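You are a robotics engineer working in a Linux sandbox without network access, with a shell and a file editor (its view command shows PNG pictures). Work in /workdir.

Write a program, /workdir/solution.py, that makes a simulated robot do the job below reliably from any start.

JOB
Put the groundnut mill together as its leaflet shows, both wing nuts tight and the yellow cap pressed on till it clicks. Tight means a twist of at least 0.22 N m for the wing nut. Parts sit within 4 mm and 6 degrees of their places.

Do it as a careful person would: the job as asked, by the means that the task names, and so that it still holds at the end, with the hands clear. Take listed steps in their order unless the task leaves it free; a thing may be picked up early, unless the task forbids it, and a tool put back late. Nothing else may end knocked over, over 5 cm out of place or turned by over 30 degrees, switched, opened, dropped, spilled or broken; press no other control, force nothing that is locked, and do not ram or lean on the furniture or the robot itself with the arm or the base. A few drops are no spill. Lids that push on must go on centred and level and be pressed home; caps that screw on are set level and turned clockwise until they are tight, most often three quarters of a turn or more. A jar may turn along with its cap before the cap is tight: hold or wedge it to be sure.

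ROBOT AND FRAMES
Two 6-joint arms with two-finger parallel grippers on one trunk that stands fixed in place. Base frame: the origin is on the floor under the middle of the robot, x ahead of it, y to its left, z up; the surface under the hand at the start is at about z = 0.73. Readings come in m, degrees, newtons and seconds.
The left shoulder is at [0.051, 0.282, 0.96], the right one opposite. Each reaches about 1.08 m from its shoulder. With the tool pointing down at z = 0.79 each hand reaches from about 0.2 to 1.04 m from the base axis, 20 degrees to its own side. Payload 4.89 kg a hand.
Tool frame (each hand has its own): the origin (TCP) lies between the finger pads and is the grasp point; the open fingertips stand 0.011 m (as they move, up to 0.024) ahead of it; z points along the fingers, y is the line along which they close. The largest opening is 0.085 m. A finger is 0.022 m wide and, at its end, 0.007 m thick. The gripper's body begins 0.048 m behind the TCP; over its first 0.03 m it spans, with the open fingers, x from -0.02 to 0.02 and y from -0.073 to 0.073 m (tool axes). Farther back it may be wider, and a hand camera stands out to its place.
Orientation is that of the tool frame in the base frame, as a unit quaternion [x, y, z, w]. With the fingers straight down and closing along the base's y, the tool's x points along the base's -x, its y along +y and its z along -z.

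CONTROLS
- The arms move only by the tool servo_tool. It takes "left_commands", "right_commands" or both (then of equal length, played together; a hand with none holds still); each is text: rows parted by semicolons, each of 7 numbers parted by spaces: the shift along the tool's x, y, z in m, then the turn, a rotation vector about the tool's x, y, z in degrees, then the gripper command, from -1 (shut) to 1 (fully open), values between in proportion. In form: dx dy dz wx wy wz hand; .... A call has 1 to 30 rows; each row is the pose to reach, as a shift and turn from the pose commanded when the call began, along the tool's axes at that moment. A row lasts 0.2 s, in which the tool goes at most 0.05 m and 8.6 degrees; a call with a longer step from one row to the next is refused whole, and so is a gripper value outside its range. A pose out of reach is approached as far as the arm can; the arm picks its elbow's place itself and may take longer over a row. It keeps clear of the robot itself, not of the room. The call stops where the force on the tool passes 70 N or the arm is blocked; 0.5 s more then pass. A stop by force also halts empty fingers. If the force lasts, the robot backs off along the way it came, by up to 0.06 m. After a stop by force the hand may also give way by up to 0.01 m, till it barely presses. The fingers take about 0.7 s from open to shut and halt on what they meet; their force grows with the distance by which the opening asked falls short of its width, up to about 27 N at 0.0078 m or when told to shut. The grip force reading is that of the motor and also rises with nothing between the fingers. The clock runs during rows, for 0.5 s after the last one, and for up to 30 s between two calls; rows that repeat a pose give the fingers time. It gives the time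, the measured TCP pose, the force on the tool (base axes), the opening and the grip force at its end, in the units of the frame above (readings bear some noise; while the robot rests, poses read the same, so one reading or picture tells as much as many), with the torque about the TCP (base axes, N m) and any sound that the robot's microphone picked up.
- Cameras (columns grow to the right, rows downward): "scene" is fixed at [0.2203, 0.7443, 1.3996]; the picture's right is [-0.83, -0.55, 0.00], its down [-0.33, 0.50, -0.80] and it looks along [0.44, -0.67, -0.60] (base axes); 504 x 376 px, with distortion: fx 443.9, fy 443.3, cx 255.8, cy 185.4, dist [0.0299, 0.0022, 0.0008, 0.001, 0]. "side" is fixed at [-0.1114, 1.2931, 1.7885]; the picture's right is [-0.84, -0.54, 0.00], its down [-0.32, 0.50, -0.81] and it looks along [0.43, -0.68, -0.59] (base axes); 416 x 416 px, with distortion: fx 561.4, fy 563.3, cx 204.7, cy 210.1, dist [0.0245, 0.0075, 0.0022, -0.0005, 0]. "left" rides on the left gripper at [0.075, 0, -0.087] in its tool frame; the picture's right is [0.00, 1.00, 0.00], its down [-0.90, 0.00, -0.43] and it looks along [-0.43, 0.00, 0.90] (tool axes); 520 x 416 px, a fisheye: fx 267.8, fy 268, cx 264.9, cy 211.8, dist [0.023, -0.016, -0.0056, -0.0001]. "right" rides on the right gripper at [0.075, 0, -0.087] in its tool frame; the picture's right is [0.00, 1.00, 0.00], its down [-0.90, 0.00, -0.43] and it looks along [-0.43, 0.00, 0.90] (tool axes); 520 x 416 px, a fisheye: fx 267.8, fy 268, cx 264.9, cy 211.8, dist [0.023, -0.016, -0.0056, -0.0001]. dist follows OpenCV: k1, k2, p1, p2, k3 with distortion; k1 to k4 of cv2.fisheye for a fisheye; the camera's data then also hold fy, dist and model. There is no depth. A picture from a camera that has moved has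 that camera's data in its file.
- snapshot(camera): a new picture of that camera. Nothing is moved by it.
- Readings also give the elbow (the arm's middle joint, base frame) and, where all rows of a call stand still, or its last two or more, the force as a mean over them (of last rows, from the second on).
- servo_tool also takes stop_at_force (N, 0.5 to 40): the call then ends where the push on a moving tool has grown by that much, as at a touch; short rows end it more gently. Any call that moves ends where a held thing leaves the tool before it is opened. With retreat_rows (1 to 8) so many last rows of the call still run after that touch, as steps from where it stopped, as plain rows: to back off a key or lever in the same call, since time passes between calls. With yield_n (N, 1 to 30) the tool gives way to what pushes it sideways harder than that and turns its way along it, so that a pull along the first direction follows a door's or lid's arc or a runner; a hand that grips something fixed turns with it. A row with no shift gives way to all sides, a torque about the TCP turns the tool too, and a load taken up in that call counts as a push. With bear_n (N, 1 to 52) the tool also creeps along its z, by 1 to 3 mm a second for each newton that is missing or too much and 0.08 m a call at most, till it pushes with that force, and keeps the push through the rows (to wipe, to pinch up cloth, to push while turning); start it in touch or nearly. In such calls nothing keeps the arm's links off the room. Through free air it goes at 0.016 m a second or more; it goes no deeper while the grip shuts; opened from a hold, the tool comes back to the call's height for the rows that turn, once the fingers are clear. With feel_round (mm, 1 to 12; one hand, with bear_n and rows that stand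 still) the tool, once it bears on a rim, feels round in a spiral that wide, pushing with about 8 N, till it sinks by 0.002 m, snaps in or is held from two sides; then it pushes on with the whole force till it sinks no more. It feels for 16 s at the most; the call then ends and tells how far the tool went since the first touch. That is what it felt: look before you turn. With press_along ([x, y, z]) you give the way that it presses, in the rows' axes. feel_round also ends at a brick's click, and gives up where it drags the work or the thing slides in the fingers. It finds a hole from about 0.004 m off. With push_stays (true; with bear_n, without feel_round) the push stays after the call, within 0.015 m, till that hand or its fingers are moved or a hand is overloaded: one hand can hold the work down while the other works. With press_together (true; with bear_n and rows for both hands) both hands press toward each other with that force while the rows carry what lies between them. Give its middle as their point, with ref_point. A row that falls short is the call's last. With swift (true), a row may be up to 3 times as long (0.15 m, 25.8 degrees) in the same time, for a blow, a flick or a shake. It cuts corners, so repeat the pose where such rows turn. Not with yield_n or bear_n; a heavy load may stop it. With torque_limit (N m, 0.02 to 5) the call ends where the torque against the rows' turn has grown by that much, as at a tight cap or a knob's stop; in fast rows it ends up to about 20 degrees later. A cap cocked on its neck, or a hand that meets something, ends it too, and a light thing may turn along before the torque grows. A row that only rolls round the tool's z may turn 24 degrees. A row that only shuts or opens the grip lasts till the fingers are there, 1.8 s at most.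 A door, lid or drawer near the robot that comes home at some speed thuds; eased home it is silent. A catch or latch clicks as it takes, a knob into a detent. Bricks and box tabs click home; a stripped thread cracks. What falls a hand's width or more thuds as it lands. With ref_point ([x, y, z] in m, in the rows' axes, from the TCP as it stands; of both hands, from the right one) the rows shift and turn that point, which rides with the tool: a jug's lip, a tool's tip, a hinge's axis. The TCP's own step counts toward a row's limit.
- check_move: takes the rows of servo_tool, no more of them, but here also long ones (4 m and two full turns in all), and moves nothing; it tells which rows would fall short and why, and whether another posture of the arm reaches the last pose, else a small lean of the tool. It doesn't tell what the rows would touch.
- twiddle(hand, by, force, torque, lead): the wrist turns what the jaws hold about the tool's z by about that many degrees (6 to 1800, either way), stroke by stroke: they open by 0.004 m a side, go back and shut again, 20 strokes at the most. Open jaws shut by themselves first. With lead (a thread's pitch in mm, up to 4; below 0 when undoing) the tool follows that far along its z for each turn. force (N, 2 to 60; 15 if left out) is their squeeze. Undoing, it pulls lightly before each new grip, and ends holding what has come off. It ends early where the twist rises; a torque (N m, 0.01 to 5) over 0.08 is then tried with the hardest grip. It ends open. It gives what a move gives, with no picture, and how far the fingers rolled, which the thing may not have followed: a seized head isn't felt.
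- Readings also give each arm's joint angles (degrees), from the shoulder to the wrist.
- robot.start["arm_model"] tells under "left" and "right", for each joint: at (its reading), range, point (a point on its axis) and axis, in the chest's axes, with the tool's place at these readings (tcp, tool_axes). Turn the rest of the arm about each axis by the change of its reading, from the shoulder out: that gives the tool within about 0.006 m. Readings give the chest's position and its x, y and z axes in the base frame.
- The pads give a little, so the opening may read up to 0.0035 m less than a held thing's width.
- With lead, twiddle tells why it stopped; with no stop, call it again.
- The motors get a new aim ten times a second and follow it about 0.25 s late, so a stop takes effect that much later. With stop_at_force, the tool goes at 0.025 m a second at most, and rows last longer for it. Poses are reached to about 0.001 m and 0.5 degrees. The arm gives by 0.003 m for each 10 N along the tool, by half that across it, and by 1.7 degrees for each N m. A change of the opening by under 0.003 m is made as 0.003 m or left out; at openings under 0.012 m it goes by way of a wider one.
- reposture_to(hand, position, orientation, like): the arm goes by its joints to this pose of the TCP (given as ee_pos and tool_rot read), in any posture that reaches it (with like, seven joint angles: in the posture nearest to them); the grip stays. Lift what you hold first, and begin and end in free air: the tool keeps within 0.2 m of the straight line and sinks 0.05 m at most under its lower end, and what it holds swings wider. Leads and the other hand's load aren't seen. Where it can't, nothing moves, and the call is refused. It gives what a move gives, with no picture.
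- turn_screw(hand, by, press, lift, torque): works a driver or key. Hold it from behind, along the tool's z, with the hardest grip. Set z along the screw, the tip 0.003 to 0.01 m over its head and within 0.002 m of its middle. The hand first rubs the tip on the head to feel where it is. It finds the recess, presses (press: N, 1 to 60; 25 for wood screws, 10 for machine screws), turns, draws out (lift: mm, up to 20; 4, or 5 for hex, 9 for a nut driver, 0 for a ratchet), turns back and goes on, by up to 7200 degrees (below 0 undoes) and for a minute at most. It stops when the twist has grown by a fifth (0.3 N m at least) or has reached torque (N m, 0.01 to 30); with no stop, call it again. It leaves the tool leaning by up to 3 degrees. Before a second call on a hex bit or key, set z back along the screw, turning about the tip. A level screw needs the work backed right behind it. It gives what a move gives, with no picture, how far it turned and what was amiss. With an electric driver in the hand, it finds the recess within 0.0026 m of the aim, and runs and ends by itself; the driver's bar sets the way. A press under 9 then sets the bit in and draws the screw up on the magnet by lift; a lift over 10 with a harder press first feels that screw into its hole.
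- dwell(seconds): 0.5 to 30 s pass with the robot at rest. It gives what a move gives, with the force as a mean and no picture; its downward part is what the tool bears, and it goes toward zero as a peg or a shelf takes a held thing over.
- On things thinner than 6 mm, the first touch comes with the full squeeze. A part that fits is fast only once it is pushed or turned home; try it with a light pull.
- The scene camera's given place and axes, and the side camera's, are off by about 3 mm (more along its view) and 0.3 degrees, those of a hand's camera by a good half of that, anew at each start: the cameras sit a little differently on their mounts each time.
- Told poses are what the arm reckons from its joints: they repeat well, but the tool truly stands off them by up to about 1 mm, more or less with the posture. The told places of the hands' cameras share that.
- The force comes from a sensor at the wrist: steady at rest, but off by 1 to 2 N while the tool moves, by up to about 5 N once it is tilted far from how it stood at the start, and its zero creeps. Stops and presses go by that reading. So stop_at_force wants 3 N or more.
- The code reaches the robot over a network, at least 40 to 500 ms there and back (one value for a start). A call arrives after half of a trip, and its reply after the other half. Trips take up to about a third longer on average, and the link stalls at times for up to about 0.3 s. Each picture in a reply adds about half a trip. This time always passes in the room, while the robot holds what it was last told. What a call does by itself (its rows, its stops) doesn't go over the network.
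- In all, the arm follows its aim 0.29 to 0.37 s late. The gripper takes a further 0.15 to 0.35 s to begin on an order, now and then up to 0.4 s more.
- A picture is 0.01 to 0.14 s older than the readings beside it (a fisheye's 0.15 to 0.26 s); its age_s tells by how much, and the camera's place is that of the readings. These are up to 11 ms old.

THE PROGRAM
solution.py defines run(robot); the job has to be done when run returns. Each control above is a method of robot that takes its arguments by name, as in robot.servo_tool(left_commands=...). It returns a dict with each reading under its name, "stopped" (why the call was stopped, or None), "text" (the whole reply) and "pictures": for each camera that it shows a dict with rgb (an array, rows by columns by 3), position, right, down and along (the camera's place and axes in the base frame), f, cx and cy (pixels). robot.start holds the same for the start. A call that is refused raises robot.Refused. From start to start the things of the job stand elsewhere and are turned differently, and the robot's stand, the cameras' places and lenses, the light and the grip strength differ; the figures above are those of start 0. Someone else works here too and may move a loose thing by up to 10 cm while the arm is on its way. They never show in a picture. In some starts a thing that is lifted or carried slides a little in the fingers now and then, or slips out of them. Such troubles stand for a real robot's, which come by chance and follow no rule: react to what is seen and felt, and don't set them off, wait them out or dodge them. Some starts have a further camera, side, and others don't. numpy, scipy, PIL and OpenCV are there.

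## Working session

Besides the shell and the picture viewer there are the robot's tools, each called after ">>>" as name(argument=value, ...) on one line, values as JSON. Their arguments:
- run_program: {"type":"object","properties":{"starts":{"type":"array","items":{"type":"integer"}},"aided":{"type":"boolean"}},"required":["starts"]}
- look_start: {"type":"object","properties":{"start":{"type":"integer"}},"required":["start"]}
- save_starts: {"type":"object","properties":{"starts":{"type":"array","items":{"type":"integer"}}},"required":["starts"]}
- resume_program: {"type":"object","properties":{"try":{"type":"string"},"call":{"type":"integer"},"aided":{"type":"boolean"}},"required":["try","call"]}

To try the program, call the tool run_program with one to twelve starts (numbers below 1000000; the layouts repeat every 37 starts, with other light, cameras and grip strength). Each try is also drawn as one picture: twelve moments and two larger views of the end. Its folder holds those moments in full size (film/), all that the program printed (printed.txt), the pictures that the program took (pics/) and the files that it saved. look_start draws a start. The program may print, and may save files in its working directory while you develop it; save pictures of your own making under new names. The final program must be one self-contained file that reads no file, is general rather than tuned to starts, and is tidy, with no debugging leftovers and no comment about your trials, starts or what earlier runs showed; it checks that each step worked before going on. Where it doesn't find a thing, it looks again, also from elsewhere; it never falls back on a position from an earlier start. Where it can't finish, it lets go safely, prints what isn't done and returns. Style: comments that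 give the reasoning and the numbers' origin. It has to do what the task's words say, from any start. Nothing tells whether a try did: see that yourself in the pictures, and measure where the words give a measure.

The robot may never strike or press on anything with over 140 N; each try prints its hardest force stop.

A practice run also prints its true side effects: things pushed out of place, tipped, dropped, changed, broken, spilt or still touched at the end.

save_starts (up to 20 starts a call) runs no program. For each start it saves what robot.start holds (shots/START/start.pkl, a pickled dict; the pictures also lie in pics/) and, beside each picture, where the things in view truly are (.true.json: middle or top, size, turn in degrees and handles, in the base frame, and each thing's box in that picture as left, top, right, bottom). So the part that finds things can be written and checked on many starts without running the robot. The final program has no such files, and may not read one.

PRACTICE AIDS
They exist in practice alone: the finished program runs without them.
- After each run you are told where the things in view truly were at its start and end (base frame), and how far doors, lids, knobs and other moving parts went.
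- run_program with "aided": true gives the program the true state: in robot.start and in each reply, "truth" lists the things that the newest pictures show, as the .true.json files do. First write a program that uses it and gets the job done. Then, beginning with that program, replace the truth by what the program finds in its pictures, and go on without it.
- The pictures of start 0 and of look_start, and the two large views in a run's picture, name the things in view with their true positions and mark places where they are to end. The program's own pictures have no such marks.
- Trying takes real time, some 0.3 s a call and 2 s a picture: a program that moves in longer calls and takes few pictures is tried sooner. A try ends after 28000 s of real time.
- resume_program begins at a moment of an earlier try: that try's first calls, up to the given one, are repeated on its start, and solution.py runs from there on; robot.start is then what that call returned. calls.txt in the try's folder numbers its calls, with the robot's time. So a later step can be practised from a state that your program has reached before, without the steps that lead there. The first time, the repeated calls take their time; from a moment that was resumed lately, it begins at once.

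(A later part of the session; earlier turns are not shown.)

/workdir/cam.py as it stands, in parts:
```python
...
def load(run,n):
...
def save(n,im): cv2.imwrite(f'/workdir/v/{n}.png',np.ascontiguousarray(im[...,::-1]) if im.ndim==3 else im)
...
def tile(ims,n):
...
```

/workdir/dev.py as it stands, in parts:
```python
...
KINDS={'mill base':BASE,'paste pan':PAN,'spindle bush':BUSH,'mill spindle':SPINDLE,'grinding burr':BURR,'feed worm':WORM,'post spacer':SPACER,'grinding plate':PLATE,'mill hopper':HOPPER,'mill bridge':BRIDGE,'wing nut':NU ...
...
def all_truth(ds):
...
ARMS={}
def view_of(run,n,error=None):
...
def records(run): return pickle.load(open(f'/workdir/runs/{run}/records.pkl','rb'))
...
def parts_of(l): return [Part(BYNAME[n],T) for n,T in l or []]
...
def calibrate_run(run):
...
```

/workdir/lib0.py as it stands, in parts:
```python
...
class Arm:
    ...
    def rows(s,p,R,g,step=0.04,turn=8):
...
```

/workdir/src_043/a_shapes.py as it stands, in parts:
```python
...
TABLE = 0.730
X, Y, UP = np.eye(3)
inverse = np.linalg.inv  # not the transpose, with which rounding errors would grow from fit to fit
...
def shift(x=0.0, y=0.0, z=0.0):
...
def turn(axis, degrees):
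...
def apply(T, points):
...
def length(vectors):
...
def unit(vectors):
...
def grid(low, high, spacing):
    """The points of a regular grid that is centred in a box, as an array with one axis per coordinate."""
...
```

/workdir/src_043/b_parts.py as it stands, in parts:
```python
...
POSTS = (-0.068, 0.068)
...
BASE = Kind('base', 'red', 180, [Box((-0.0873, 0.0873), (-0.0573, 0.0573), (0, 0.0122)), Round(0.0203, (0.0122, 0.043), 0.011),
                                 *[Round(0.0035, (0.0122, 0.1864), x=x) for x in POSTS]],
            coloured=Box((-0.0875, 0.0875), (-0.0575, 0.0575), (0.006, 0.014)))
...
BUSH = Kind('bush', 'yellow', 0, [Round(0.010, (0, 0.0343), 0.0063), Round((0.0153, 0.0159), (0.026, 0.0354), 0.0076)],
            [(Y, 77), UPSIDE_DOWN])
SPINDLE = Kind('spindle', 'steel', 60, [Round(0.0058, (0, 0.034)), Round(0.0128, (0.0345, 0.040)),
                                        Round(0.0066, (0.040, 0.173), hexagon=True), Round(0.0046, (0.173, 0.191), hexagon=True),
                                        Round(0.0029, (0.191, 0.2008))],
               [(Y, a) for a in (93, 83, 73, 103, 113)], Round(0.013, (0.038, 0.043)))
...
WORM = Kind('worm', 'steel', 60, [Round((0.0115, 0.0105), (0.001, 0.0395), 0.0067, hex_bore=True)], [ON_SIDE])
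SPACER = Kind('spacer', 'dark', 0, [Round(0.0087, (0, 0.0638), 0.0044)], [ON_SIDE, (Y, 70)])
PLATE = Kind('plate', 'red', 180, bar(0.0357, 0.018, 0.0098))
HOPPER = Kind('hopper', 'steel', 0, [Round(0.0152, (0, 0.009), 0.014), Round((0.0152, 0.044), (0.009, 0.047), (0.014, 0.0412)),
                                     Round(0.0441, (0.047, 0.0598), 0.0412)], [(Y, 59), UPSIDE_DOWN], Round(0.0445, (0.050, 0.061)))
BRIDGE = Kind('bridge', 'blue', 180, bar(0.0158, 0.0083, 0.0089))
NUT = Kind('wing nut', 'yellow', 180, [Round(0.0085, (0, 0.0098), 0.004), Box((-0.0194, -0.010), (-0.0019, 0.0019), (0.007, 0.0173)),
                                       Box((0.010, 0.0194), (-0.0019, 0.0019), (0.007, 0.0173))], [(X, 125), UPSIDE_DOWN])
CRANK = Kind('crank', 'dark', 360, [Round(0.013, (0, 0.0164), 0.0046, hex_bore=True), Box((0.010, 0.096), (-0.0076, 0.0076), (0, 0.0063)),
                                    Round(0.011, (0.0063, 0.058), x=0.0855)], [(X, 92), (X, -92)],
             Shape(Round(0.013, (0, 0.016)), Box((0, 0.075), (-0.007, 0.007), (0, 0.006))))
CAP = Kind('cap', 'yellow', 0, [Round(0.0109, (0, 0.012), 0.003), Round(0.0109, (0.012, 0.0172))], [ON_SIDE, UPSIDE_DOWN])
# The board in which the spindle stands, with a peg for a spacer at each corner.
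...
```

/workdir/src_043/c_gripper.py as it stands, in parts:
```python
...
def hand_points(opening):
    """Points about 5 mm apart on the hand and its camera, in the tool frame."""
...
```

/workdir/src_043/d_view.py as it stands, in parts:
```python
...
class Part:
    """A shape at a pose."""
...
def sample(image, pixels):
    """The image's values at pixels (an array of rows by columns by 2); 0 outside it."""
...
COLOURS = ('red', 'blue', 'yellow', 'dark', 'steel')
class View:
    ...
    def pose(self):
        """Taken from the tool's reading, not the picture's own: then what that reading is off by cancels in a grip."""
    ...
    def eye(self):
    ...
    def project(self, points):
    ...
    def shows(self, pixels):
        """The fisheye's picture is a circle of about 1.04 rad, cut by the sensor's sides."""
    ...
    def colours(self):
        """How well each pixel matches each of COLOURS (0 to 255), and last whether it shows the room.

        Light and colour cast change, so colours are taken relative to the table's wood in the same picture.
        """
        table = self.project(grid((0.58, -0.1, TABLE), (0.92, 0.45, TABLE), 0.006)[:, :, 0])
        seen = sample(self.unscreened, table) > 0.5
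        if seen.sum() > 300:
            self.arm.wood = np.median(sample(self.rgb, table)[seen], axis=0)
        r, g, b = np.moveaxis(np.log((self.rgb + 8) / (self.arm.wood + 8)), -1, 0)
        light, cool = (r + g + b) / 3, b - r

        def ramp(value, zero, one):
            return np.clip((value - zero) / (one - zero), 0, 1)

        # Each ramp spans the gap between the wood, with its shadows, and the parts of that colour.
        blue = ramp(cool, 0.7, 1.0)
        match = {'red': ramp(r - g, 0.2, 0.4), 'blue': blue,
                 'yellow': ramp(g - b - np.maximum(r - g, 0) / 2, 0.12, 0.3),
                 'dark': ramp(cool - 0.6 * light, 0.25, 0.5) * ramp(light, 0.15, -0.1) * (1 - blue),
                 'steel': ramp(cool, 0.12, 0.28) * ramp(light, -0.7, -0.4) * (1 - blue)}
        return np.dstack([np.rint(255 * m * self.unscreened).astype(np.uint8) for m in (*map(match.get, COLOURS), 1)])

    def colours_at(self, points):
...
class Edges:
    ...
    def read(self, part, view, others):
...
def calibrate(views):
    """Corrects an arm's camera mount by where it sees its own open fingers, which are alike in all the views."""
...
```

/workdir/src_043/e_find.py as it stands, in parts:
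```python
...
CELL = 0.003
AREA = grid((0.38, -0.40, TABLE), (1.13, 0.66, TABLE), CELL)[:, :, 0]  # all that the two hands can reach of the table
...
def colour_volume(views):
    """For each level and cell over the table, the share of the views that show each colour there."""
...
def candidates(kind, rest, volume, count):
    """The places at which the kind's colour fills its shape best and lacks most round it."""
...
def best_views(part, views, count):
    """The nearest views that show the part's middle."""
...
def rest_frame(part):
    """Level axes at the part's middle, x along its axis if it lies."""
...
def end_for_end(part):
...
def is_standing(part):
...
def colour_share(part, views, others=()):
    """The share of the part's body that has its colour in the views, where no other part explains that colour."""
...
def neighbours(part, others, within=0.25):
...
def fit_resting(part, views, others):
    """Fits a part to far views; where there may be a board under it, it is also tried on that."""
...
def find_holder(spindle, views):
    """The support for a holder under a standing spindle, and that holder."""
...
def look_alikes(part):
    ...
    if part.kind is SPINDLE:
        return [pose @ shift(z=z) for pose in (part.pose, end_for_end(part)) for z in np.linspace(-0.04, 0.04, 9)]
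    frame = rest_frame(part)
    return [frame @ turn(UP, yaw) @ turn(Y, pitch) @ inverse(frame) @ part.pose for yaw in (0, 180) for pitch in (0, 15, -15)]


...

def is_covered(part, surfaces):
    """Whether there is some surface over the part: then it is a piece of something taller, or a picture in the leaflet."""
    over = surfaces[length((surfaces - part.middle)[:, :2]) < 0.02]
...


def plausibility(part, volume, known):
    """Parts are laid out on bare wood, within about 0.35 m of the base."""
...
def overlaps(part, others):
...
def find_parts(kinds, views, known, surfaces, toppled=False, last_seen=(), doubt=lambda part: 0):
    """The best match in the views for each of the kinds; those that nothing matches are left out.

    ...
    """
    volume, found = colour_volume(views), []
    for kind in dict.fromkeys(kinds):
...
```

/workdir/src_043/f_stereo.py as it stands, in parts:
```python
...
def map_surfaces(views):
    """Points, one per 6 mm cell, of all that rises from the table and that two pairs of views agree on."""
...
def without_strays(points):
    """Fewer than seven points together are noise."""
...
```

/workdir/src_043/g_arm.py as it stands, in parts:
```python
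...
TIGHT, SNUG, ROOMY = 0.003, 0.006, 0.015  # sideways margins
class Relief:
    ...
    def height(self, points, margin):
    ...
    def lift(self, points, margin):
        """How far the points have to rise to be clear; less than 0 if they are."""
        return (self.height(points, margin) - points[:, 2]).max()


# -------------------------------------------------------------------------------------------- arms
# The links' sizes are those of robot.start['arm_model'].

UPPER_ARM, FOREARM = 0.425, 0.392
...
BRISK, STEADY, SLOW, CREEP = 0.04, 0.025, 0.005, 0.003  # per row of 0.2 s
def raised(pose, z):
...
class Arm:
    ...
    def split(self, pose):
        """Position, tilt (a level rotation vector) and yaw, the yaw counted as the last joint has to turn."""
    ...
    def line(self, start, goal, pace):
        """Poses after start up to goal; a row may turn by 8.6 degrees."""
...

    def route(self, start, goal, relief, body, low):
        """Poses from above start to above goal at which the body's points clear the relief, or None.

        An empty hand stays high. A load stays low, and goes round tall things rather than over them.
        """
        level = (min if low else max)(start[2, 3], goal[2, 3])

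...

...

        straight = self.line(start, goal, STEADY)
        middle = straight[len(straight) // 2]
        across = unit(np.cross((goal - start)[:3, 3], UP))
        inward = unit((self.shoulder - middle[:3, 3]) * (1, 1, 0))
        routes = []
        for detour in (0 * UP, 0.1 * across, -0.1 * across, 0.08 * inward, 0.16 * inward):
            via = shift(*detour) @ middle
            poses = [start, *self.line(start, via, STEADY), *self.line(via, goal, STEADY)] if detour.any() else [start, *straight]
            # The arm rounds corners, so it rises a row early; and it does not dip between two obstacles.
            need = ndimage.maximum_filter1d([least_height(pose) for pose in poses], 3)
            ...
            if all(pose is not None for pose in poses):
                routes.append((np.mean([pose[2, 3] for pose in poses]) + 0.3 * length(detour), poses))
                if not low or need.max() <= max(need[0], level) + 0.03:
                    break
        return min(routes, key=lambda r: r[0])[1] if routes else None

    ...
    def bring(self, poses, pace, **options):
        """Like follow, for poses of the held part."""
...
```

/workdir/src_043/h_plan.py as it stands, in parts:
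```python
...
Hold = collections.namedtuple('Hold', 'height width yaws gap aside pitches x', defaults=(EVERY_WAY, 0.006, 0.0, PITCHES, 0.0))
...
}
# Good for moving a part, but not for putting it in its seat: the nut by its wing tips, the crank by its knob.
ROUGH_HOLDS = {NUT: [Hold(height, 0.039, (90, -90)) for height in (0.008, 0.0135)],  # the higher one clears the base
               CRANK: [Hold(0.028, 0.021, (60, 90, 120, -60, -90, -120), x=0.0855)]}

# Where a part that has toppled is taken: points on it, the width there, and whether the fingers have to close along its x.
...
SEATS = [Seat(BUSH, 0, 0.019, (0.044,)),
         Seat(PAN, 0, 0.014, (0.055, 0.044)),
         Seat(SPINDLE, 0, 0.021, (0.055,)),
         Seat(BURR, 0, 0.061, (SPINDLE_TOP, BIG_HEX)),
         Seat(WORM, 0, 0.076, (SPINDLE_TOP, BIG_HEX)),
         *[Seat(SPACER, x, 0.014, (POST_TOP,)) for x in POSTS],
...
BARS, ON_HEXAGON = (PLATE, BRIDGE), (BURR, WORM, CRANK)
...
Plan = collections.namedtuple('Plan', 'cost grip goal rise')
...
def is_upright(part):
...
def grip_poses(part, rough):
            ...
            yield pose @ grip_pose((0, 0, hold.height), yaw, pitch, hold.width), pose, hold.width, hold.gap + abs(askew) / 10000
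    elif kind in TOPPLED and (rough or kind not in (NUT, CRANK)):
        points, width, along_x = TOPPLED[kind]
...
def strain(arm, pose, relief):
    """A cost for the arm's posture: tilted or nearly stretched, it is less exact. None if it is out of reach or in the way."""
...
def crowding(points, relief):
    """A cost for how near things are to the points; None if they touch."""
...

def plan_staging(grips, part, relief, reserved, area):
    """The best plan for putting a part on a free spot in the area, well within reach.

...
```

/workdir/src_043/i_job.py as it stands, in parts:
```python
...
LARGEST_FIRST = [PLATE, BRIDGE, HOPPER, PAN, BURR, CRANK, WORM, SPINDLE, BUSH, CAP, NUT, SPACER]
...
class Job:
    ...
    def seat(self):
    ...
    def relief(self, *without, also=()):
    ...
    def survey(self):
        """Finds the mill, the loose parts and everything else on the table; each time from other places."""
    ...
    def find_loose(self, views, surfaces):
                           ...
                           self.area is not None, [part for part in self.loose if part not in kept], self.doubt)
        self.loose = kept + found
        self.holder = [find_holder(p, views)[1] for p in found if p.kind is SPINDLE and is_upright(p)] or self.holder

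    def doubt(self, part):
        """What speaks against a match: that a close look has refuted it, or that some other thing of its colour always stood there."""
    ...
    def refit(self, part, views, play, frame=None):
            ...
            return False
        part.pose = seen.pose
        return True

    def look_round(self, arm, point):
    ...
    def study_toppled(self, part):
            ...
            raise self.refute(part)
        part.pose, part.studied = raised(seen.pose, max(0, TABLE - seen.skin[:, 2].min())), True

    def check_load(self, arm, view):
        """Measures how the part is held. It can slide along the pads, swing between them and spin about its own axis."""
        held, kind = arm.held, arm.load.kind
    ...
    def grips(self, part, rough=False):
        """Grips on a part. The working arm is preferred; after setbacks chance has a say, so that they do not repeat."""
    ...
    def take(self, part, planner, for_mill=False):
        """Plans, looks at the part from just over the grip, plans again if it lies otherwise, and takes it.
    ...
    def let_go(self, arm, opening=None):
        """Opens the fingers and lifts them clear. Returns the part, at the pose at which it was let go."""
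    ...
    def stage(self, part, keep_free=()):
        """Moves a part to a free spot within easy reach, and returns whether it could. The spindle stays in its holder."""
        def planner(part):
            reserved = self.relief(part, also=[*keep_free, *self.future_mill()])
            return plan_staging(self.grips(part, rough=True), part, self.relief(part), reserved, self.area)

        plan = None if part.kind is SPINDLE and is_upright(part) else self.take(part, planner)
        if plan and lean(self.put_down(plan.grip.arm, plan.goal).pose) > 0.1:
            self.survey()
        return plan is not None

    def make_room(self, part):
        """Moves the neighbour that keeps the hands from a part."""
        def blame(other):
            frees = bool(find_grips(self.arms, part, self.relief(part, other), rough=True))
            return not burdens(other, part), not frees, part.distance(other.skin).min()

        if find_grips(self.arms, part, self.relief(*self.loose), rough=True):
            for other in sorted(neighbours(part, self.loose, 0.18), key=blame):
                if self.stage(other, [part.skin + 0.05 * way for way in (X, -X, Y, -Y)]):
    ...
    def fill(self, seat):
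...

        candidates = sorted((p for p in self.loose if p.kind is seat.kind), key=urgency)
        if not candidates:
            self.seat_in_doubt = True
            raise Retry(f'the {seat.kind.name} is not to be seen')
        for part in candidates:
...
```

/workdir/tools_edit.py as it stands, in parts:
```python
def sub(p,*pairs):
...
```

```bash
cd /workdir; cat > e1.py <<'EOF'
from tools_edit import sub
sub('g_arm.py',
('''        return (self.height(points, margin) - points[:, 2]).max()
''','''        return (self.height(points, margin) - points[:, 2]).max()

    def exposure(self, points):
        """From 0 to 1, how much stands near each point that a falling part could knock over or be caught in."""
        return np.minimum((self.height(points, 2 * ROOMY) - TABLE) / 0.03, 1)
'''),
('''    def route(self, start, goal, relief, body, low):
        """Poses from above start to above goal at which the body's points clear the relief, or None.

        An empty hand stays high. A load stays low, and goes round tall things rather than over them.
        """
''','''    def bypasses(self, ends, relief):
        """Some places by way of which a load passes over bare table, neither near its front edge nor out of reach."""
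        places = grid(ends.min(0) - 0.12 * (X + Y), ends.max(0) + 0.12 * (X + Y), 0.03)[:, :, 0].reshape(-1, 3)
        reach = max(0.8, *length((ends - self.shoulder)[:, :2]))
        places = places[(places[:, 0] > min(0.55, *ends[:, 0])) & (length((places - self.shoulder)[:, :2]) < reach)]
        exposures = [np.mean([relief.exposure(points) for points in np.linspace(places, end, 20)], axis=0) for end in ends]
        costs = sum(length((places - end)[:, :2]) * (1 + 4 * exposure) for end, exposure in zip(ends, exposures))
        return places[np.argsort(costs)[:12:3]]

    def route(self, start, goal, relief, body, low):
        """Poses from above start to above goal at which the body's points clear the relief, or None.

        An empty hand stays high. A load stays low, and goes round things rather than over them.
        """
'''),
('''        straight = self.line(start, goal, STEADY)
        middle = straight[len(straight) // 2]
        across = unit(np.cross((goal - start)[:3, 3], UP))
        inward = unit((self.shoulder - middle[:3, 3]) * (1, 1, 0))
        routes = []
        for detour in (0 * UP, 0.1 * across, -0.1 * across, 0.08 * inward, 0.16 * inward):
            via = shift(*detour) @ middle
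            poses = [start, *self.line(start, via, STEADY), *self.line(via, goal, STEADY)] if detour.any() else [start, *straight]
''','''        def by_way_of(place):
            first, second = length((ends - place)[:, :2])
            via = straight[round((len(straight) - 1) * first / (first + second))].copy()
            via[:2, 3] = place[:2]
            return self.line(start, via, STEADY) + self.line(via, goal, STEADY)

        straight, ends = self.line(start, goal, STEADY), np.array([start[:3, 3], goal[:3, 3]])
        across, inward = unit(np.cross(ends[1] - ends[0], UP)), unit((self.shoulder - ends.mean(0)) * (1, 1, 0))
        places = [*ends.mean(0) + (0.1 * across, -0.1 * across, 0.08 * inward, 0.16 * inward)]
        routes = []
        for poses in itertools.chain([straight], map(by_way_of, [*self.bypasses(ends, relief), *places] if low else places)):
            poses = [start, *poses]
'''),
('''                routes.append((np.mean([pose[2, 3] for pose in poses]) + 0.3 * length(detour), poses))
                if not low or need.max() <= max(need[0], level) + 0.03:
                    break
''','''                if not low:
                    return poses
                track = np.array(poses)[:, :3, 3]
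                routes.append(((track[:, 2] - level + 0.05 + 0.2 * relief.exposure(track)).sum(), poses))
'''))
sub('d_view.py',
("""'dark': ramp(cool - 0.6 * light, 0.25, 0.5) * ramp(light, 0.15, -0.1) * (1 - blue),""",
 """'dark': ramp(cool - 0.6 * light, 0.25, 0.5) * ramp(light, 0.15, -0.1) * ramp(cool, -0.08, 0.12) * (1 - blue),"""))
sub('e_find.py',
('''def is_covered(part, surfaces):''','''def right_way_up(cap, views):
    """The cap's pose, turned over if the views have the dark hole at its other end."""
    evidence = 0.0
    for view, (end, sign) in itertools.product(views, ((cap.pose, -1), (end_for_end(cap), 1))):
        facing = -end[:3, 2] @ unit(view.eye - end[:3, 3])
        spots = apply(end, [[r * turn(UP, a)[:3, 0] for a in range(0, 360, 30)] for r in (0.0005, 0.002, 0.007)])
        red, green, _ = np.moveaxis(sample(view.rgb, view.project(spots)), -1, 0)
        if facing > 0.2 and view.colours_at(spots)[2, :, COLOURS.index('yellow')].mean() > 0.6:
            light = red + green
            evidence += sign * facing * (0.7 - light[:2].min() / np.median(light[2])) / length(view.eye - cap.middle)
    return end_for_end(cap) if evidence > 0 else cap.pose


def is_covered(part, surfaces):'''),
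('''    frame = rest_frame(part)
    return [frame @ turn(UP, yaw) @ turn(Y, pitch) @ inverse(frame) @ part.pose for yaw in (0, 180) for pitch in (0, 15, -15)]
''','''    frame, yaws = rest_frame(part), (0,) if part.kind is CAP else (0, 180)
    return [frame @ turn(UP, yaw) @ turn(Y, pitch) @ inverse(frame) @ part.pose for yaw in yaws for pitch in (0, 15, -15)]
'''))
s=open('src/e_find.py').read()
a=s.index('    volume, found = colour_volume(views), []')
s=s[:a]+'''    def matches(kind, first, last):
        for rest in range(len(kind.rests) if kind is SPACER or toppled else 1):
            for merit, part in candidates(kind, rest, volume, last)[first:]:
                near, others = best_views(part, views, 4), neighbours(part, known + found, 0.15)
                covered = kind not in (BASE, PLATE, BRIDGE) and is_covered(part, surfaces)
                if len(near) > 1 and colour_share(part, near, others) > 0.1:
                    score = fit_resting(part, near, others) + 0.4 * merit - 0.05 * (rest > 0) - 0.3 * covered
                    if kind is SPINDLE and not rest and score > 0.2:
                        score += find_holder(part, views)[0] - 0.35  # it can stand nowhere else
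                    yield score + plausibility(part, volume, known + found) - doubt(part), part, near

    def worth(match):
        score, part, near = match
        return score * (min(1, 0.1 + 1.5 * colour_share(part, near, known + found)) if near else 1) * (not overlaps(part, known + found))

    volume, found = colour_volume(views), []
    for kind in dict.fromkeys(kinds):
        few, widened = 6 + 2 * kinds.count(kind), False
        pool = [*((0.3, part, None) for part in last_seen if part.kind is kind), *matches(kind, 0, few)]
        for _ in range(kinds.count(kind)):
            # Other things of its colour, such as the lids of jars, can fill all of the first places.
            if not widened and max(map(worth, pool), default=0) < 0.4:
                pool, widened = [*pool, *matches(kind, few, few + 20)], True
            scores = list(map(worth, pool))
            if max(scores, default=0) > 0.2:
                found.append(pool.pop(np.argmax(scores))[1])
                found[-1].score = max(scores), sorted(scores)[-2] if len(scores) > 1 else 0  #dbg
    return found
'''
open('src/e_find.py','w').write(s)
sub('h_plan.py',
('''# Good for moving a part, but not for putting it in its seat: the nut by its wing tips, the crank by its knob.
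''','''# Good for moving a part, but not for putting it in its seat: the nut by its wing tips, the crank by its knob, a bar by an eye.
'''),
('''x=0.0855)]}
''','''x=0.0855)],
               **dict.fromkeys((PLATE, BRIDGE), [Hold(0.002, 0.0256, (0, 30, -30, 180, 150, -150), x=x) for x in POSTS])}
'''),
('''def plan_staging(grips''','''def plan_dragging(grips, part, relief, area):
    """The best plan for sliding a bar over the table, away from what lies against it."""
    def overlap(points):
        return (relief.height(points, 0) > points[:, 2] + 0.001).sum()

    plans, skin = [], part.skin
    for way, distance in itertools.product(range(0, 360, 15), (0.03, 0.06)):
        step = distance * turn(UP, way)[:3, 0]
        crowded = crowding(skin + step + 0.001 * UP, relief)
        if crowded is not None and all(overlap(skin + share * step) <= overlap(skin) for share in np.arange(0.1, 1, 0.1)):
            outside = area.find_simplex((part.middle + step)[:2]) < 0
            for grip in grips:
                poses = [shift(*share * step) @ grip.pose for share in (0.33, 0.67, 1)]
                if all(strain(grip.arm, pose, relief) is not None and
                       crowding(apply(pose, hand_points(grip.opening)), relief) is not None for pose in poses):
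                    cost = grip.cost + 2 * crowded + 10 * distance + 3 * outside
                    plans.append(Plan(cost, grip, shift(*step) @ part.pose, 0.0))
    return min(plans, key=lambda plan: plan.cost, default=None)


def plan_staging(grips'''),
('''(rough or kind not in (NUT, CRANK))''','''(rough or kind not in (NUT, CRANK, CAP))'''))
sub('i_job.py',
('''            return plan_staging(self.grips(part, rough=True), part, self.relief(part), reserved, self.area)
''','''            return plan_staging(self.grips(part, rough=part.kind not in BARS), part, self.relief(part), reserved, self.area)
'''),
('''            self.survey()
        return plan is not None
''','''            self.survey()
        return plan is not None or part.kind in BARS and self.drag(part)

    def drag(self, bar):
        """Slides a bar that cannot be taken at its hub, and returns whether it could. It is too heavy to be lifted by an eye."""
        plan = self.take(bar, lambda part: plan_dragging(self.grips(part, rough=True), part, self.relief(part), self.area))
        if plan:
            plan.grip.arm.bring([raised(plan.goal, 0.001)], SLOW, stop_at_force=12)
            self.loose.append(self.let_go(plan.grip.arm))
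        return plan is not None
'''),
('''        self.loose = kept + found
''','''        self.loose = kept + found
        for cap in (part for part in self.loose if part.kind is CAP and self.area is not None):
            cap.pose = right_way_up(cap, views)
'''),
('''        part.pose, part.studied = raised(seen.pose, max(0, TABLE - seen.skin[:, 2].min())), True
''','''        part.pose, part.studied = raised(seen.pose, max(0, TABLE - seen.skin[:, 2].min())), True
        if part.kind is CAP:
            part.pose = right_way_up(part, views)
'''),
('''        part.pose = seen.pose
        return True
''','''        part.pose = right_way_up(seen, views) if part.kind is CAP and is_standing(seen) else seen.pose
        return True
'''),
('''        if not candidates:
            self.seat_in_doubt = True
''','''        hoppers = [p for p in self.loose if p.kind is HOPPER and is_upright(p)]
        if not candidates and hoppers and seat.kind in (BUSH, WORM, SPACER) and self.setbacks % 3 == 2:
            # A slim part that falls into the hopper stands in its spout, unseen until that is lifted off it.
            self.loose.append(Part(seat.kind, hoppers[0].pose))
            if self.stage(hoppers[0]):
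                return
        if not candidates:
            self.seat_in_doubt = True
'''))
EOF
python3 e1.py; cat > t_reg.py <<'EOF'
"""python3 t_reg.py RUNDIR...: first surveys again, offline"""
from dev import *
import sys
for run in sys.argv[1:]:
    run=run.rstrip('/').split('/')[-1]
    sv=[r for r in records(run) if r['tag']=='survey'][0]
    V=[view_of(run,n,'keep') for n in sv['views']]
    for name in ('left','right'): calibrate([v for v in V if v.arm.name==name])
    t0=time.process_time()
    S=without_strays(map_surfaces(V)); views=V[::2]
    mill=find_parts([BASE],views,[],S)
    found=find_parts(sorted((s.kind for s in SEATS),key=LARGEST_FIRST.index),views,mill,S)
    TR=all_truth([dict(truth=v.truth) for v in V]); msg=''
    for p in mill+found:
        c=[t for t in TR if KINDS[t['name']] is p.kind]
        e=min([length(p.middle-t['centre']) for t in c],default=0)
        if e>0.004 or p.score[0]<0.45 or (p.score[0]-p.score[1]<0.12 and p.kind not in(NUT,SPACER)): msg+=' %s(e%.0f s%.2f/%.2f)'%(p.kind.name,e*1000,*p.score)
    last=[p for p in found if p.kind is SPACER][-1]
    print(run,len(found),'%.0fs'%(time.process_time()-t0),'lastspacer %.2f/%.2f'%last.score,msg,flush=True)
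    ARMS.clear()
EOF
ls -d runs/043_* runs/041_* runs/035_* runs/033_* > o0.txt; wc -l o0.txt; export OMP_NUM_THREADS=1 OPENBLAS_NUM_THREADS=1; cat o0.txt | timeout 570 xargs -P2 -n4 python3 t_reg.py 2>&1 | cut -c1-200
```

```text
36 o0.txt
033_start30 16 18s lastspacer 0.77/0.30 
033_start14 16 19s lastspacer 0.60/0.17 
033_start31 16 17s lastspacer 0.73/0.19 
033_start24 16 18s lastspacer 0.52/0.20 
033_start32 16 18s lastspacer 0.58/0.23 
033_start27 16 18s lastspacer 0.69/0.20 
033_start35 16 18s lastspacer 0.71/0.20  wing nut(e6 s0.44/0.08)
033_start28 16 18s lastspacer 0.68/0.20  wing nut(e6 s0.46/-0.10)
Traceback (most recent call last):
  File "/workdir/t_reg.py", line 6, in <module>
    sv=[r for r in records(run) if r['tag']=='survey'][0]
                   ~~~~~~~^^^^^
  File "/workdir/dev.py", line 50, in records
    def records(run): return pickle.load(open(f'/workdir/runs/{run}/records.pkl','rb'))
                                         ~~~~^^^^^^^^^^^^^^^^^^^^^^^^^^^^^^^^^^^^^^^^^
FileNotFoundError: [Errno 2] No such file or directory: '/workdir/runs/035_start374/records.pkl'
035_start370 16 18s lastspacer 0.63/0.23 
Traceback (most recent call last):
  File "/workdir/t_reg.py", line 6, in <module>
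    sv=[r for r in records(run) if r['tag']=='survey'][0]
                   ~~~~~~~^^^^^
  File "/workdir/dev.py", line 50, in records
    def records(run): return pickle.load(open(f'/workdir/runs/{run}/records.pkl','rb'))
                                         ~~~~^^^^^^^^^^^^^^^^^^^^^^^^^^^^^^^^^^^^^^^^^
FileNotFoundError: [Errno 2] No such file or directory: '/workdir/runs/035_start371/records.pkl'
035_start378 16 18s lastspacer 0.60/0.36 
Traceback (most recent call last):
  File "/workdir/t_reg.py", line 6, in <module>
    sv=[r for r in records(run) if r['tag']=='survey'][0]
                   ~~~~~~~^^^^^
  File "/workdir/dev.py", line 50, in records
    def records(run): return pickle.load(open(f'/workdir/runs/{run}/records.pkl','rb'))
                                         ~~~~^^^^^^^^^^^^^^^^^^^^^^^^^^^^^^^^^^^^^^^^^
FileNotFoundError: [Errno 2] No such file or directory: '/workdir/runs/035_start379/records.pkl'
041_start408 16 18s lastspacer 0.65/0.56 
041_start416 16 18s lastspacer 0.63/0.19 
041_start410 16 18s lastspacer 0.55/0.21 
041_start419 16 16s lastspacer 0.86/0.23 
041_start420 16 17s lastspacer 0.58/0.22 
041_start411 16 18s lastspacer 0.63/0.27  wing nut(e6 s0.39/0.00)
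041_start422 16 18s lastspacer 0.66/0.24 
041_start413 16 17s lastspacer 0.57/0.22  spacer(e4 s0.58/0.57)
043_start423 16 21s lastspacer 0.26/0.25  spacer(e210 s0.26/0.25)
043_start427 16 26s lastspacer 0.39/0.27  spindle(e2 s0.36/0.15) spacer(e0 s0.39/0.27)
043_start424 16 17s lastspacer 0.51/0.27 
043_start428 16 17s lastspacer 0.60/0.22  wing nut(e6 s0.43/-0.09)
043_start425 16 17s lastspacer 0.70/0.55 
043_start429 16 16s lastspacer 0.64/0.23 
043_start426 16 15s lastspacer 0.63/0.24 
043_start430 16 20s lastspacer 0.34/0.28  crank(e18 s0.36/0.33) spacer(e143 s0.34/0.28)
```

```bash
cd /workdir; export OMP_NUM_THREADS=1; python3 t_sp.py 043_start423 spacer 0 1 30 | awk 'NR==1 || /d 0.0[01]/' ; grep -A19 FOUND runs/043_start430/log.txt | head -19 | grep -E "crank|spacer"; python3 t_sp.py 043_start430 crank 0 0 6; grep -A19 FOUND runs/043_start428/log.txt | head -19 | grep nut;  python3 t_a.py 043_start430:15,17,19,21,23,13
```

```text
[([0.549, 0.051, 0.762], 0), ([0.849, 0.187, 0.762], 0), ([0.819, -0.248, 0.739], 90), ([0.719, 0.066, 0.774], 0)]
   1 [ 0.82  -0.247  0.738] d 0.002 merit 0.56 colour 0.93 sup 0.35 True False -0.08 
          crank [ 0.6668 -0.0529  0.759 ] lean 0 ERR [-17.2   3.1   0. ] yaw -1.2 tilt 0/0.0
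          spacer [0.6609 0.0308 0.7619] lean 0 ERR [-0.1 -1.2 -0.1] tilt 0/0.0
          spacer [0.6244 0.2853 0.7619] lean 0 ERR [-0.6 -1.7 -0.1] tilt 0/0.0
          spacer [0.943  0.154  0.7619] lean 0 ERR [ 2.   0.  -0.1] tilt 0/0.0
          spacer [0.8612 0.0384 0.7385] lean 91 ERR [ -79.8 -115.6  -23.5] tilt 0/90.6
[([0.684, -0.056, 0.759], 0)]
   0 [ 0.703 -0.059  0.759] d 0.022 merit 0.46 colour 0.96 sup 0.20 False False -0.05 
   0 [ 0.667 -0.053  0.759] d 0.019 merit 0.45 colour 0.86 sup 0.24 False False -0.05 
   0 [0.824 0.041 0.759] d 0.172 merit 0.38 colour 0.56 sup 0.22 False False -0.03 
   0 [ 0.653 -0.01   0.759] d 0.054 merit 0.36 colour 0.69 sup 0.21 False False -0.04 
   0 [0.678 0.073 0.759] d 0.125 merit 0.34 colour 0.52 sup 0.20 False False -0.04 
   0 [0.699 0.582 0.759] d 0.638 merit 0.34 colour 0.46 sup 0.26 False False -0.19 
          wing nut [0.6255 0.2215 0.7387] lean 0 ERR [-0.5 -0.5 -0.3] yaw 1.8 tilt 0/0.0
          wing nut [ 0.6533 -0.0594  0.7387] lean 0 ERR [-5.7 -3.4 -0.3] yaw -1.5 tilt 0/0.0
```

View /workdir/v/a.png

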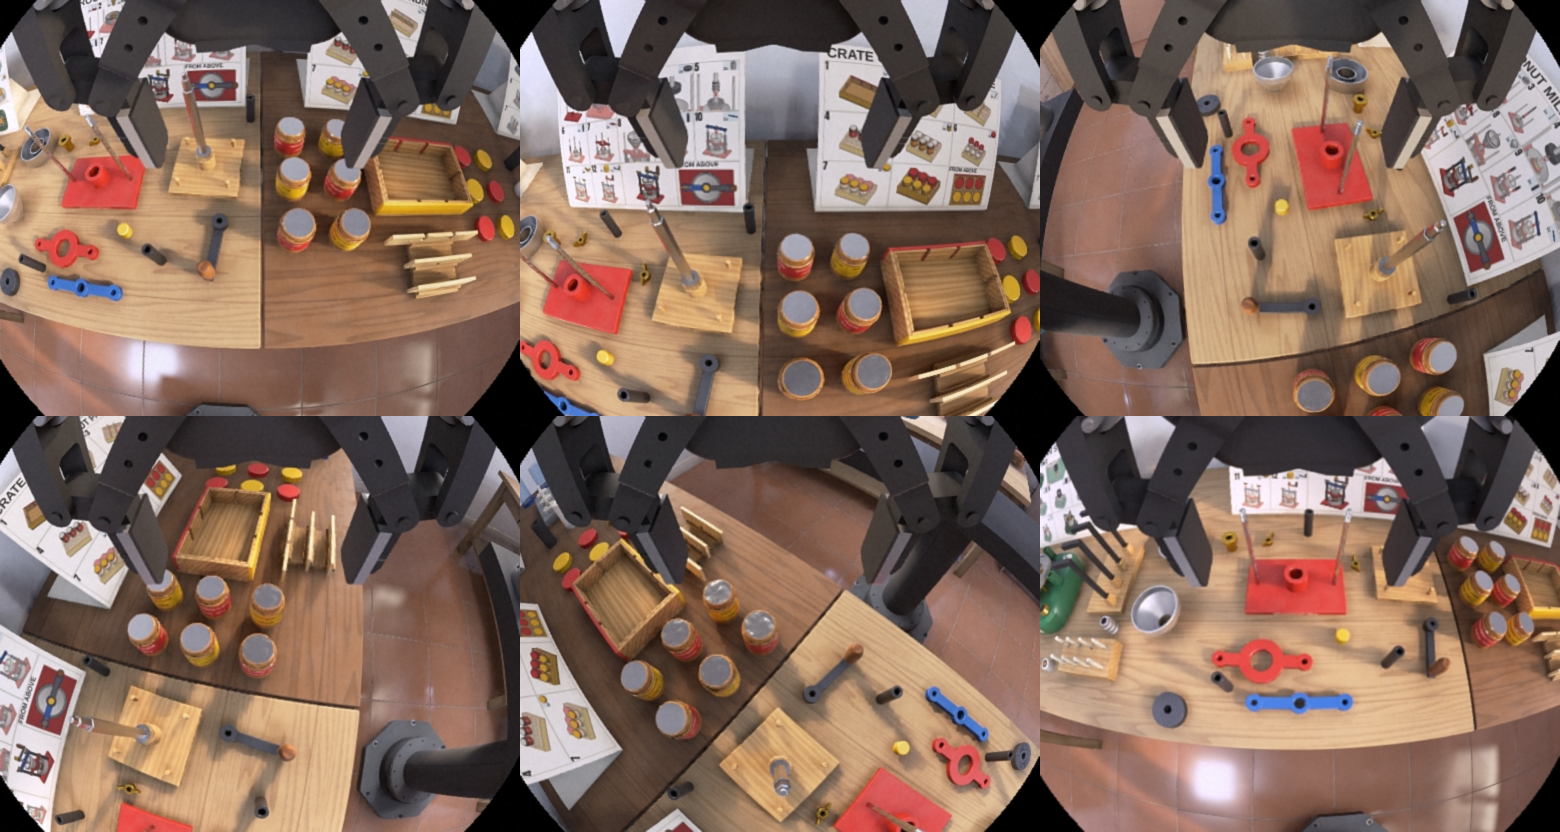

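```bash
cd /workdir; cat > t_feat.py <<'EOF'
"""features of all candidates in first surveys"""
from dev import *
import sys,os
def cover(part,S):
    over=S[(length((S-part.middle)[:,:2])<0.08)&(S[:,2]>part.skin[:,2].max()+0.025)]
    return (cKDTree(over[:,:2]).query(part.skin[::7,:2])[0]<0.006).mean() if len(over) else 0
for run in sys.argv[1:]:
    run=run.rstrip('/').split('/')[-1]
    if not os.path.exists(f'runs/{run}/records.pkl'): continue
    R=records(run); sv=[r for r in R if r['tag']=='survey'][0]; fd=[r for r in R if r['tag']=='found'][0]
    V=[view_of(run,n,'keep') for n in sv['views']]
    for name in ('left','right'): calibrate([v for v in V if v.arm.name==name])
    S=without_strays(map_surfaces(V)); views=V[::2]; vol=colour_volume(views)
    TR=all_truth([dict(truth=v.truth) for v in V]); rows=[]
    allp=parts_of(fd['mill'])+parts_of(fd['loose'])
    for kind in (CRANK,WORM,SPINDLE,BUSH,NUT,SPACER):
        known=[p for p in allp if p.kind is BASE or p.kind in LARGEST_FIRST and LARGEST_FIRST.index(p.kind)<LARGEST_FIRST.index(kind)]
        tr=[t for t in TR if KINDS[t['name']] is kind]
        for rest in range(3 if kind is SPACER else 1):
            for rank,(merit,part) in enumerate(candidates(kind,rest,vol,22)):
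                near,others=best_views(part,views,4),neighbours(part,known,0.15)
                if len(near)<2 or colour_share(part,near,others)<0.1: continue
                old=is_covered(part,S); d0=min([length(part.middle-t['centre']) for t in tr],default=1); sup=fit_resting(part,near,others)
                t=min(tr,key=lambda t:length(part.middle-t['centre']),default=dict(centre=np.zeros(3),tilt=0))
                rows.append(dict(run=run,kind=kind.name,rest=rest,rank=rank,merit=merit,sup=sup,old=old,cover=cover(part,S),pl=plausibility(part,vol,known),cs=colour_share(part,near,known),ov=overlaps(part,known),d0=d0,d=length(part.middle-t['centre']),at=part.middle,tilt=t['tilt'],true=tuple(t['centre'])))
    pickle.dump((rows,TR),open(f'/tmp/feat_{run}.pkl','wb')); ARMS.clear()
EOF
export OMP_NUM_THREADS=1 OPENBLAS_NUM_THREADS=1; cat o0.txt | timeout 575 xargs -P2 -n4 python3 t_feat.py 2>&1 | tail -3; ls /tmp/feat_* | wc -l
```

```text
31
```

```bash
cd /workdir; cat > t_feat2.py <<'EOF'
import pickle,glob,numpy as np,collections
np.set_printoptions(precision=3,suppress=True)
rows=[];miss=[]
for f in sorted(glob.glob('/tmp/feat_*')):
    r,TR=pickle.load(open(f,'rb')); rows+=r
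def sc(r): return (r['sup']+0.4*r['merit']-0.05*(r['rest']>0)+r['pl'])*min(1,0.1+1.5*r['cs'])*(not r['ov'])
def show(r): print(r['run'][-3:],r['kind'],r['rest'],'rank',r['rank'],r['at'],'d0 %.0f d %.0f'%(r['d0']*1e3,r['d']*1e3),'S %.2f'%sc(r),' '.join('%s %.2f'%(k,r[k]) for k in('merit','sup','pl','cs','cover')),'OLD' if r['old'] else '')
best={}
for r in rows:
    if r['d']<0.025:
        k=r['run'],r['true']
        if k not in best or sc(r)>sc(best[k]): best[k]=r
print('TRUE weak/covered/off')
for r in best.values():
    if (sc(r)<0.45 and r['kind']!='spindle') or r['old'] or r['cover']>0.05 and r['kind']!='spindle' or r['d']>0.004 or r['rank']>5+6*(r['kind']=='spacer'): show(r)
print('FALSE strong')
for r in sorted((r for r in rows if r['d']>0.04),key=sc)[::-1][:45]: show(r)
EOF
python3 t_feat2.py
```

```text
TRUE weak/covered/off
t28 wing nut 0 rank 1 [ 0.444 -0.041  0.739] d0 2 d 6 S 0.46 merit 0.49 sup 0.33 pl -0.07 cs 0.61 cover 0.00 
t35 wing nut 0 rank 0 [ 0.653 -0.057  0.739] d0 2 d 6 S 0.44 merit 0.56 sup 0.22 pl -0.00 cs 0.60 cover 0.00 
411 wing nut 0 rank 0 [ 0.908 -0.044  0.739] d0 1 d 6 S 0.38 merit 0.50 sup 0.23 pl -0.02 cs 0.56 cover 0.00 
413 spacer 0 rank 2 [ 0.939 -0.233  0.762] d0 2 d 4 S 0.58 merit 0.35 sup 0.54 pl -0.03 cs 0.53 cover 0.00 
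423 spacer 1 rank 0 [ 0.82  -0.247  0.738] d0 2 d 2 S 0.45 merit 0.56 sup 0.36 pl -0.08 cs 0.89 cover 0.19 OLD
425 spacer 1 rank 0 [0.475 0.007 0.74 ] d0 4 d 2 S 0.70 merit 0.56 sup 0.57 pl -0.04 cs 0.89 cover 0.10 
427 spindle 0 rank 12 [ 0.885 -0.135  0.842] d0 4 d 2 S 0.26 merit 0.33 sup 0.42 pl -0.13 cs 0.34 cover 0.00 
427 spacer 0 rank 15 [ 0.895 -0.09   0.774] d0 15 d 0 S 0.39 merit 0.18 sup 0.64 pl -0.08 cs 0.34 cover 0.00 
428 wing nut 0 rank 0 [ 0.653 -0.059  0.739] d0 2 d 6 S 0.43 merit 0.53 sup 0.23 pl -0.02 cs 0.61 cover 0.00 
430 crank 0 rank 1 [ 0.666 -0.053  0.759] d0 19 d 18 S 0.36 merit 0.45 sup 0.23 pl -0.06 cs 0.79 cover 0.00 
FALSE strong
408 crank 0 rank 2 [0.668 0.236 0.759] d0 246 d 247 S 0.50 merit 0.46 sup 0.33 pl -0.02 cs 0.71 cover 0.00 
378 worm 0 rank 1 [ 1.055 -0.106  0.749] d0 414 d 413 S 0.47 merit 0.39 sup 0.40 pl -0.09 cs 0.83 cover 0.00 
422 crank 0 rank 1 [0.724 0.001 0.759] d0 232 d 230 S 0.47 merit 0.59 sup 0.26 pl -0.03 cs 0.70 cover 0.00 
377 spacer 1 rank 2 [0.993 0.021 0.732] d0 31 d 40 S 0.47 merit 0.37 sup 0.39 pl -0.02 cs 0.64 cover 0.48 OLD
375 crank 0 rank 1 [0.634 0.101 0.759] d0 97 d 103 S 0.46 merit 0.62 sup 0.25 pl -0.03 cs 0.66 cover 0.00 
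375 crank 0 rank 2 [0.653 0.125 0.759] d0 127 d 126 S 0.46 merit 0.60 sup 0.24 pl -0.02 cs 0.70 cover 0.00 
t27 worm 0 rank 1 [ 0.961 -0.086  0.749] d0 478 d 476 S 0.45 merit 0.44 sup 0.37 pl -0.10 cs 0.97 cover 0.00 
t31 worm 0 rank 1 [ 0.958 -0.085  0.749] d0 642 d 645 S 0.45 merit 0.43 sup 0.37 pl -0.10 cs 0.97 cover 0.03 
419 bush 0 rank 1 [ 0.617 -0.069  0.748] d0 499 d 499 S 0.45 merit 0.55 sup 0.23 pl -0.00 cs 0.63 cover 0.00 
410 bush 0 rank 1 [ 0.604 -0.059  0.748] d0 354 d 353 S 0.45 merit 0.54 sup 0.23 pl -0.00 cs 0.63 cover 0.00 
426 worm 0 rank 1 [ 0.983 -0.119  0.749] d0 198 d 199 S 0.44 merit 0.45 sup 0.36 pl -0.10 cs 0.96 cover 0.00 
428 bush 0 rank 1 [ 0.586 -0.146  0.748] d0 464 d 465 S 0.44 merit 0.53 sup 0.23 pl -0.00 cs 0.62 cover 0.00 
420 worm 0 rank 1 [ 0.975 -0.105  0.749] d0 517 d 517 S 0.43 merit 0.44 sup 0.37 pl -0.11 cs 0.95 cover 0.00 
t30 bush 0 rank 1 [0.574 0.029 0.748] d0 321 d 323 S 0.43 merit 0.56 sup 0.22 pl -0.01 cs 0.61 cover 0.00 
t32 bush 0 rank 0 [ 0.666 -0.16   0.748] d0 555 d 559 S 0.43 merit 0.54 sup 0.23 pl -0.01 cs 0.67 cover 0.00 
370 worm 0 rank 2 [ 0.972 -0.092  0.749] d0 605 d 607 S 0.43 merit 0.43 sup 0.37 pl -0.12 cs 0.98 cover 0.00 
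381 bush 0 rank 0 [ 0.696 -0.151  0.748] d0 393 d 399 S 0.43 merit 0.55 sup 0.21 pl -0.00 cs 0.65 cover 0.00 
378 bush 0 rank 1 [ 0.616 -0.064  0.748] d0 327 d 325 S 0.43 merit 0.56 sup 0.21 pl -0.01 cs 0.59 cover 0.00 
381 worm 0 rank 1 [ 0.984 -0.05   0.749] d0 365 d 365 S 0.42 merit 0.44 sup 0.34 pl -0.09 cs 0.90 cover 0.00 
425 crank 0 rank 1 [0.463 0.007 0.759] d0 118 d 118 S 0.42 merit 0.56 sup 0.24 pl -0.04 cs 0.79 cover 0.00 
429 bush 0 rank 1 [0.469 0.04  0.748] d0 423 d 423 S 0.42 merit 0.46 sup 0.25 pl -0.02 cs 0.61 cover 0.00 
t28 bush 0 rank 1 [ 0.545 -0.001  0.748] d0 267 d 267 S 0.42 merit 0.53 sup 0.21 pl -0.00 cs 0.63 cover 0.00 
375 worm 0 rank 1 [ 1.023 -0.053  0.749] d0 466 d 464 S 0.42 merit 0.43 sup 0.34 pl -0.10 cs 0.94 cover 0.00 
t27 crank 0 rank 1 [0.621 0.097 0.759] d0 82 d 84 S 0.42 merit 0.41 sup 0.32 pl -0.03 cs 0.55 cover 0.00 
410 crank 0 rank 1 [0.68  0.078 0.759] d0 55 d 59 S 0.42 merit 0.40 sup 0.32 pl -0.02 cs 0.54 cover 0.00 
380 bush 0 rank 1 [0.686 0.218 0.748] d0 248 d 245 S 0.41 merit 0.52 sup 0.22 pl -0.01 cs 0.60 cover 0.00 
419 worm 0 rank 1 [ 0.911 -0.107  0.749] d0 406 d 411 S 0.41 merit 0.42 sup 0.34 pl -0.10 cs 0.83 cover 0.00 
t27 crank 0 rank 2 [0.578 0.072 0.759] d0 62 d 66 S 0.41 merit 0.40 sup 0.29 pl -0.03 cs 0.60 cover 0.00 
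427 crank 0 rank 2 [ 0.743 -0.095  0.759] d0 47 d 47 S 0.41 merit 0.42 sup 0.30 pl -0.06 cs 0.67 cover 0.00 
428 worm 0 rank 2 [ 0.679 -0.125  0.749] d0 531 d 530 S 0.41 merit 0.41 sup 0.25 pl -0.00 cs 0.62 cover 0.00 
413 worm 0 rank 1 [ 1.015 -0.137  0.749] d0 628 d 628 S 0.41 merit 0.43 sup 0.34 pl -0.10 cs 0.92 cover 0.00 
424 crank 0 rank 1 [0.596 0.14  0.759] d0 83 d 83 S 0.41 merit 0.46 sup 0.27 pl -0.05 cs 0.69 cover 0.00 
t28 crank 0 rank 1 [ 0.493 -0.081  0.759] d0 44 d 46 S 0.41 merit 0.45 sup 0.29 pl -0.06 cs 0.66 cover 0.00 
380 worm 0 rank 1 [ 0.886 -0.086  0.749] d0 436 d 435 S 0.41 merit 0.43 sup 0.33 pl -0.09 cs 0.96 cover 0.00 
t27 bush 0 rank 1 [0.528 0.239 0.748] d0 126 d 124 S 0.41 merit 0.50 sup 0.21 pl -0.00 cs 0.62 cover 0.00 
427 bush 0 rank 1 [ 0.783 -0.199  0.748] d0 412 d 416 S 0.41 merit 0.50 sup 0.24 pl -0.03 cs 0.70 cover 0.00 
378 crank 0 rank 1 [0.724 0.023 0.759] d0 78 d 81 S 0.41 merit 0.43 sup 0.33 pl -0.03 cs 0.52 cover 0.00 
381 crank 0 rank 4 [ 0.868 -0.025  0.759] d0 44 d 47 S 0.41 merit 0.32 sup 0.31 pl -0.03 cs 0.63 cover 0.00 
425 crank 0 rank 2 [0.49  0.    0.759] d0 83 d 91 S 0.41 merit 0.51 sup 0.26 pl -0.05 cs 0.63 cover 0.00 
t24 bush 0 rank 0 [ 0.603 -0.083  0.748] d0 483 d 478 S 0.41 merit 0.59 sup 0.19 pl -0.01 cs 0.58 cover 0.00 
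372 bush 0 rank 1 [ 0.649 -0.027  0.748] d0 375 d 374 S 0.40 merit 0.56 sup 0.21 pl -0.01 cs 0.57 cover 0.00 
t35 worm 0 rank 1 [ 0.984 -0.029  0.749] d0 512 d 514 S 0.40 merit 0.42 sup 0.34 pl -0.11 cs 0.96 cover 0.16 OLD
430 bush 0 rank 1 [0.706 0.1   0.748] d0 283 d 288 S 0.40 merit 0.50 sup 0.23 pl -0.03 cs 0.61 cover 0.00 
422 bush 0 rank 1 [ 0.638 -0.087  0.748] d0 444 d 442 S 0.40 merit 0.55 sup 0.20 pl -0.00 cs 0.57 cover 0.00 
377 bush 0 rank 1 [ 0.788 -0.039  0.748] d0 261 d 262 S 0.40 merit 0.49 sup 0.21 pl -0.01 cs 0.61 cover 0.00 
```

```bash
cd /workdir; cat > t_423.py <<'EOF'
from dev import *
run='043_start430'
V=[view_of(run,n) for n in range(1,25)]
calibrate_run(run)
ims=[]
for P,s in ((np.array([0.684,-0.056,0.745]),2.),(np.array([0.957,-0.108,0.762]),3.)):
  k=0
  for v in sorted(V[::2],key=lambda v:length(v.eye-P)):
    u=v.project(P[None])[0]
    if not v.shows(u[None])[0] or k>=6: continue
    k+=1
    M=np.array([[s,0,110-s*u[0]],[0,s,110-s*u[1]]])
    im=cv2.warpAffine(v.rgb,M,(220,220),flags=cv2.INTER_CUBIC).clip(0,255).astype(np.uint8)
    c=cv2.warpAffine(v.colours[...,[3,1,4]],M,(220,220))
    ims+=[im[::-1,::-1],c[::-1,::-1]]
save('a',tile(ims,6))
vol=colour_volume(V[::2])
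print([(round(m,2),p.middle.round(3)) for m,p in candidates(SPACER,0,vol,60) if length(p.middle-P)<0.06])
print([k for k,(m,p) in enumerate(candidates(SPACER,0,vol,60)) if length(p.middle-P)<0.06])
x,y=np.rint((P-AREA[0,0])[:2]/CELL).astype(int)
print(vol[:,x-6:x+7:2,y,3].round(1))
EOF
python3 t_423.py
```

```text
[(np.float32(0.17), array([ 1.011, -0.106,  0.762])), (np.float32(0.13), array([ 0.96 , -0.109,  0.762]))]
[21, 37]
[[0.8 0.8 1.  1.  1.  1.  0.8]
 [0.8 0.9 1.  1.  1.  0.9 0.8]
 [0.9 0.9 1.  1.  1.  1.  0.8]
 [0.9 0.9 1.  1.  1.  1.  0.8]
 [0.8 0.9 1.  1.  1.  1.  0.8]
 [0.9 0.9 1.  1.  1.  1.  0.8]
 [0.8 0.9 1.  1.  1.  1.  0.8]
 [0.8 0.9 1.  1.  1.  1.  0.9]
 [0.8 0.9 1.  1.  1.  1.  0.8]
 [1.  1.  1.  1.  1.  0.9 0.8]
 [1.  0.9 1.  0.9 0.8 0.7 0.7]
 [0.9 0.9 0.8 0.9 0.8 0.8 0.8]]
```

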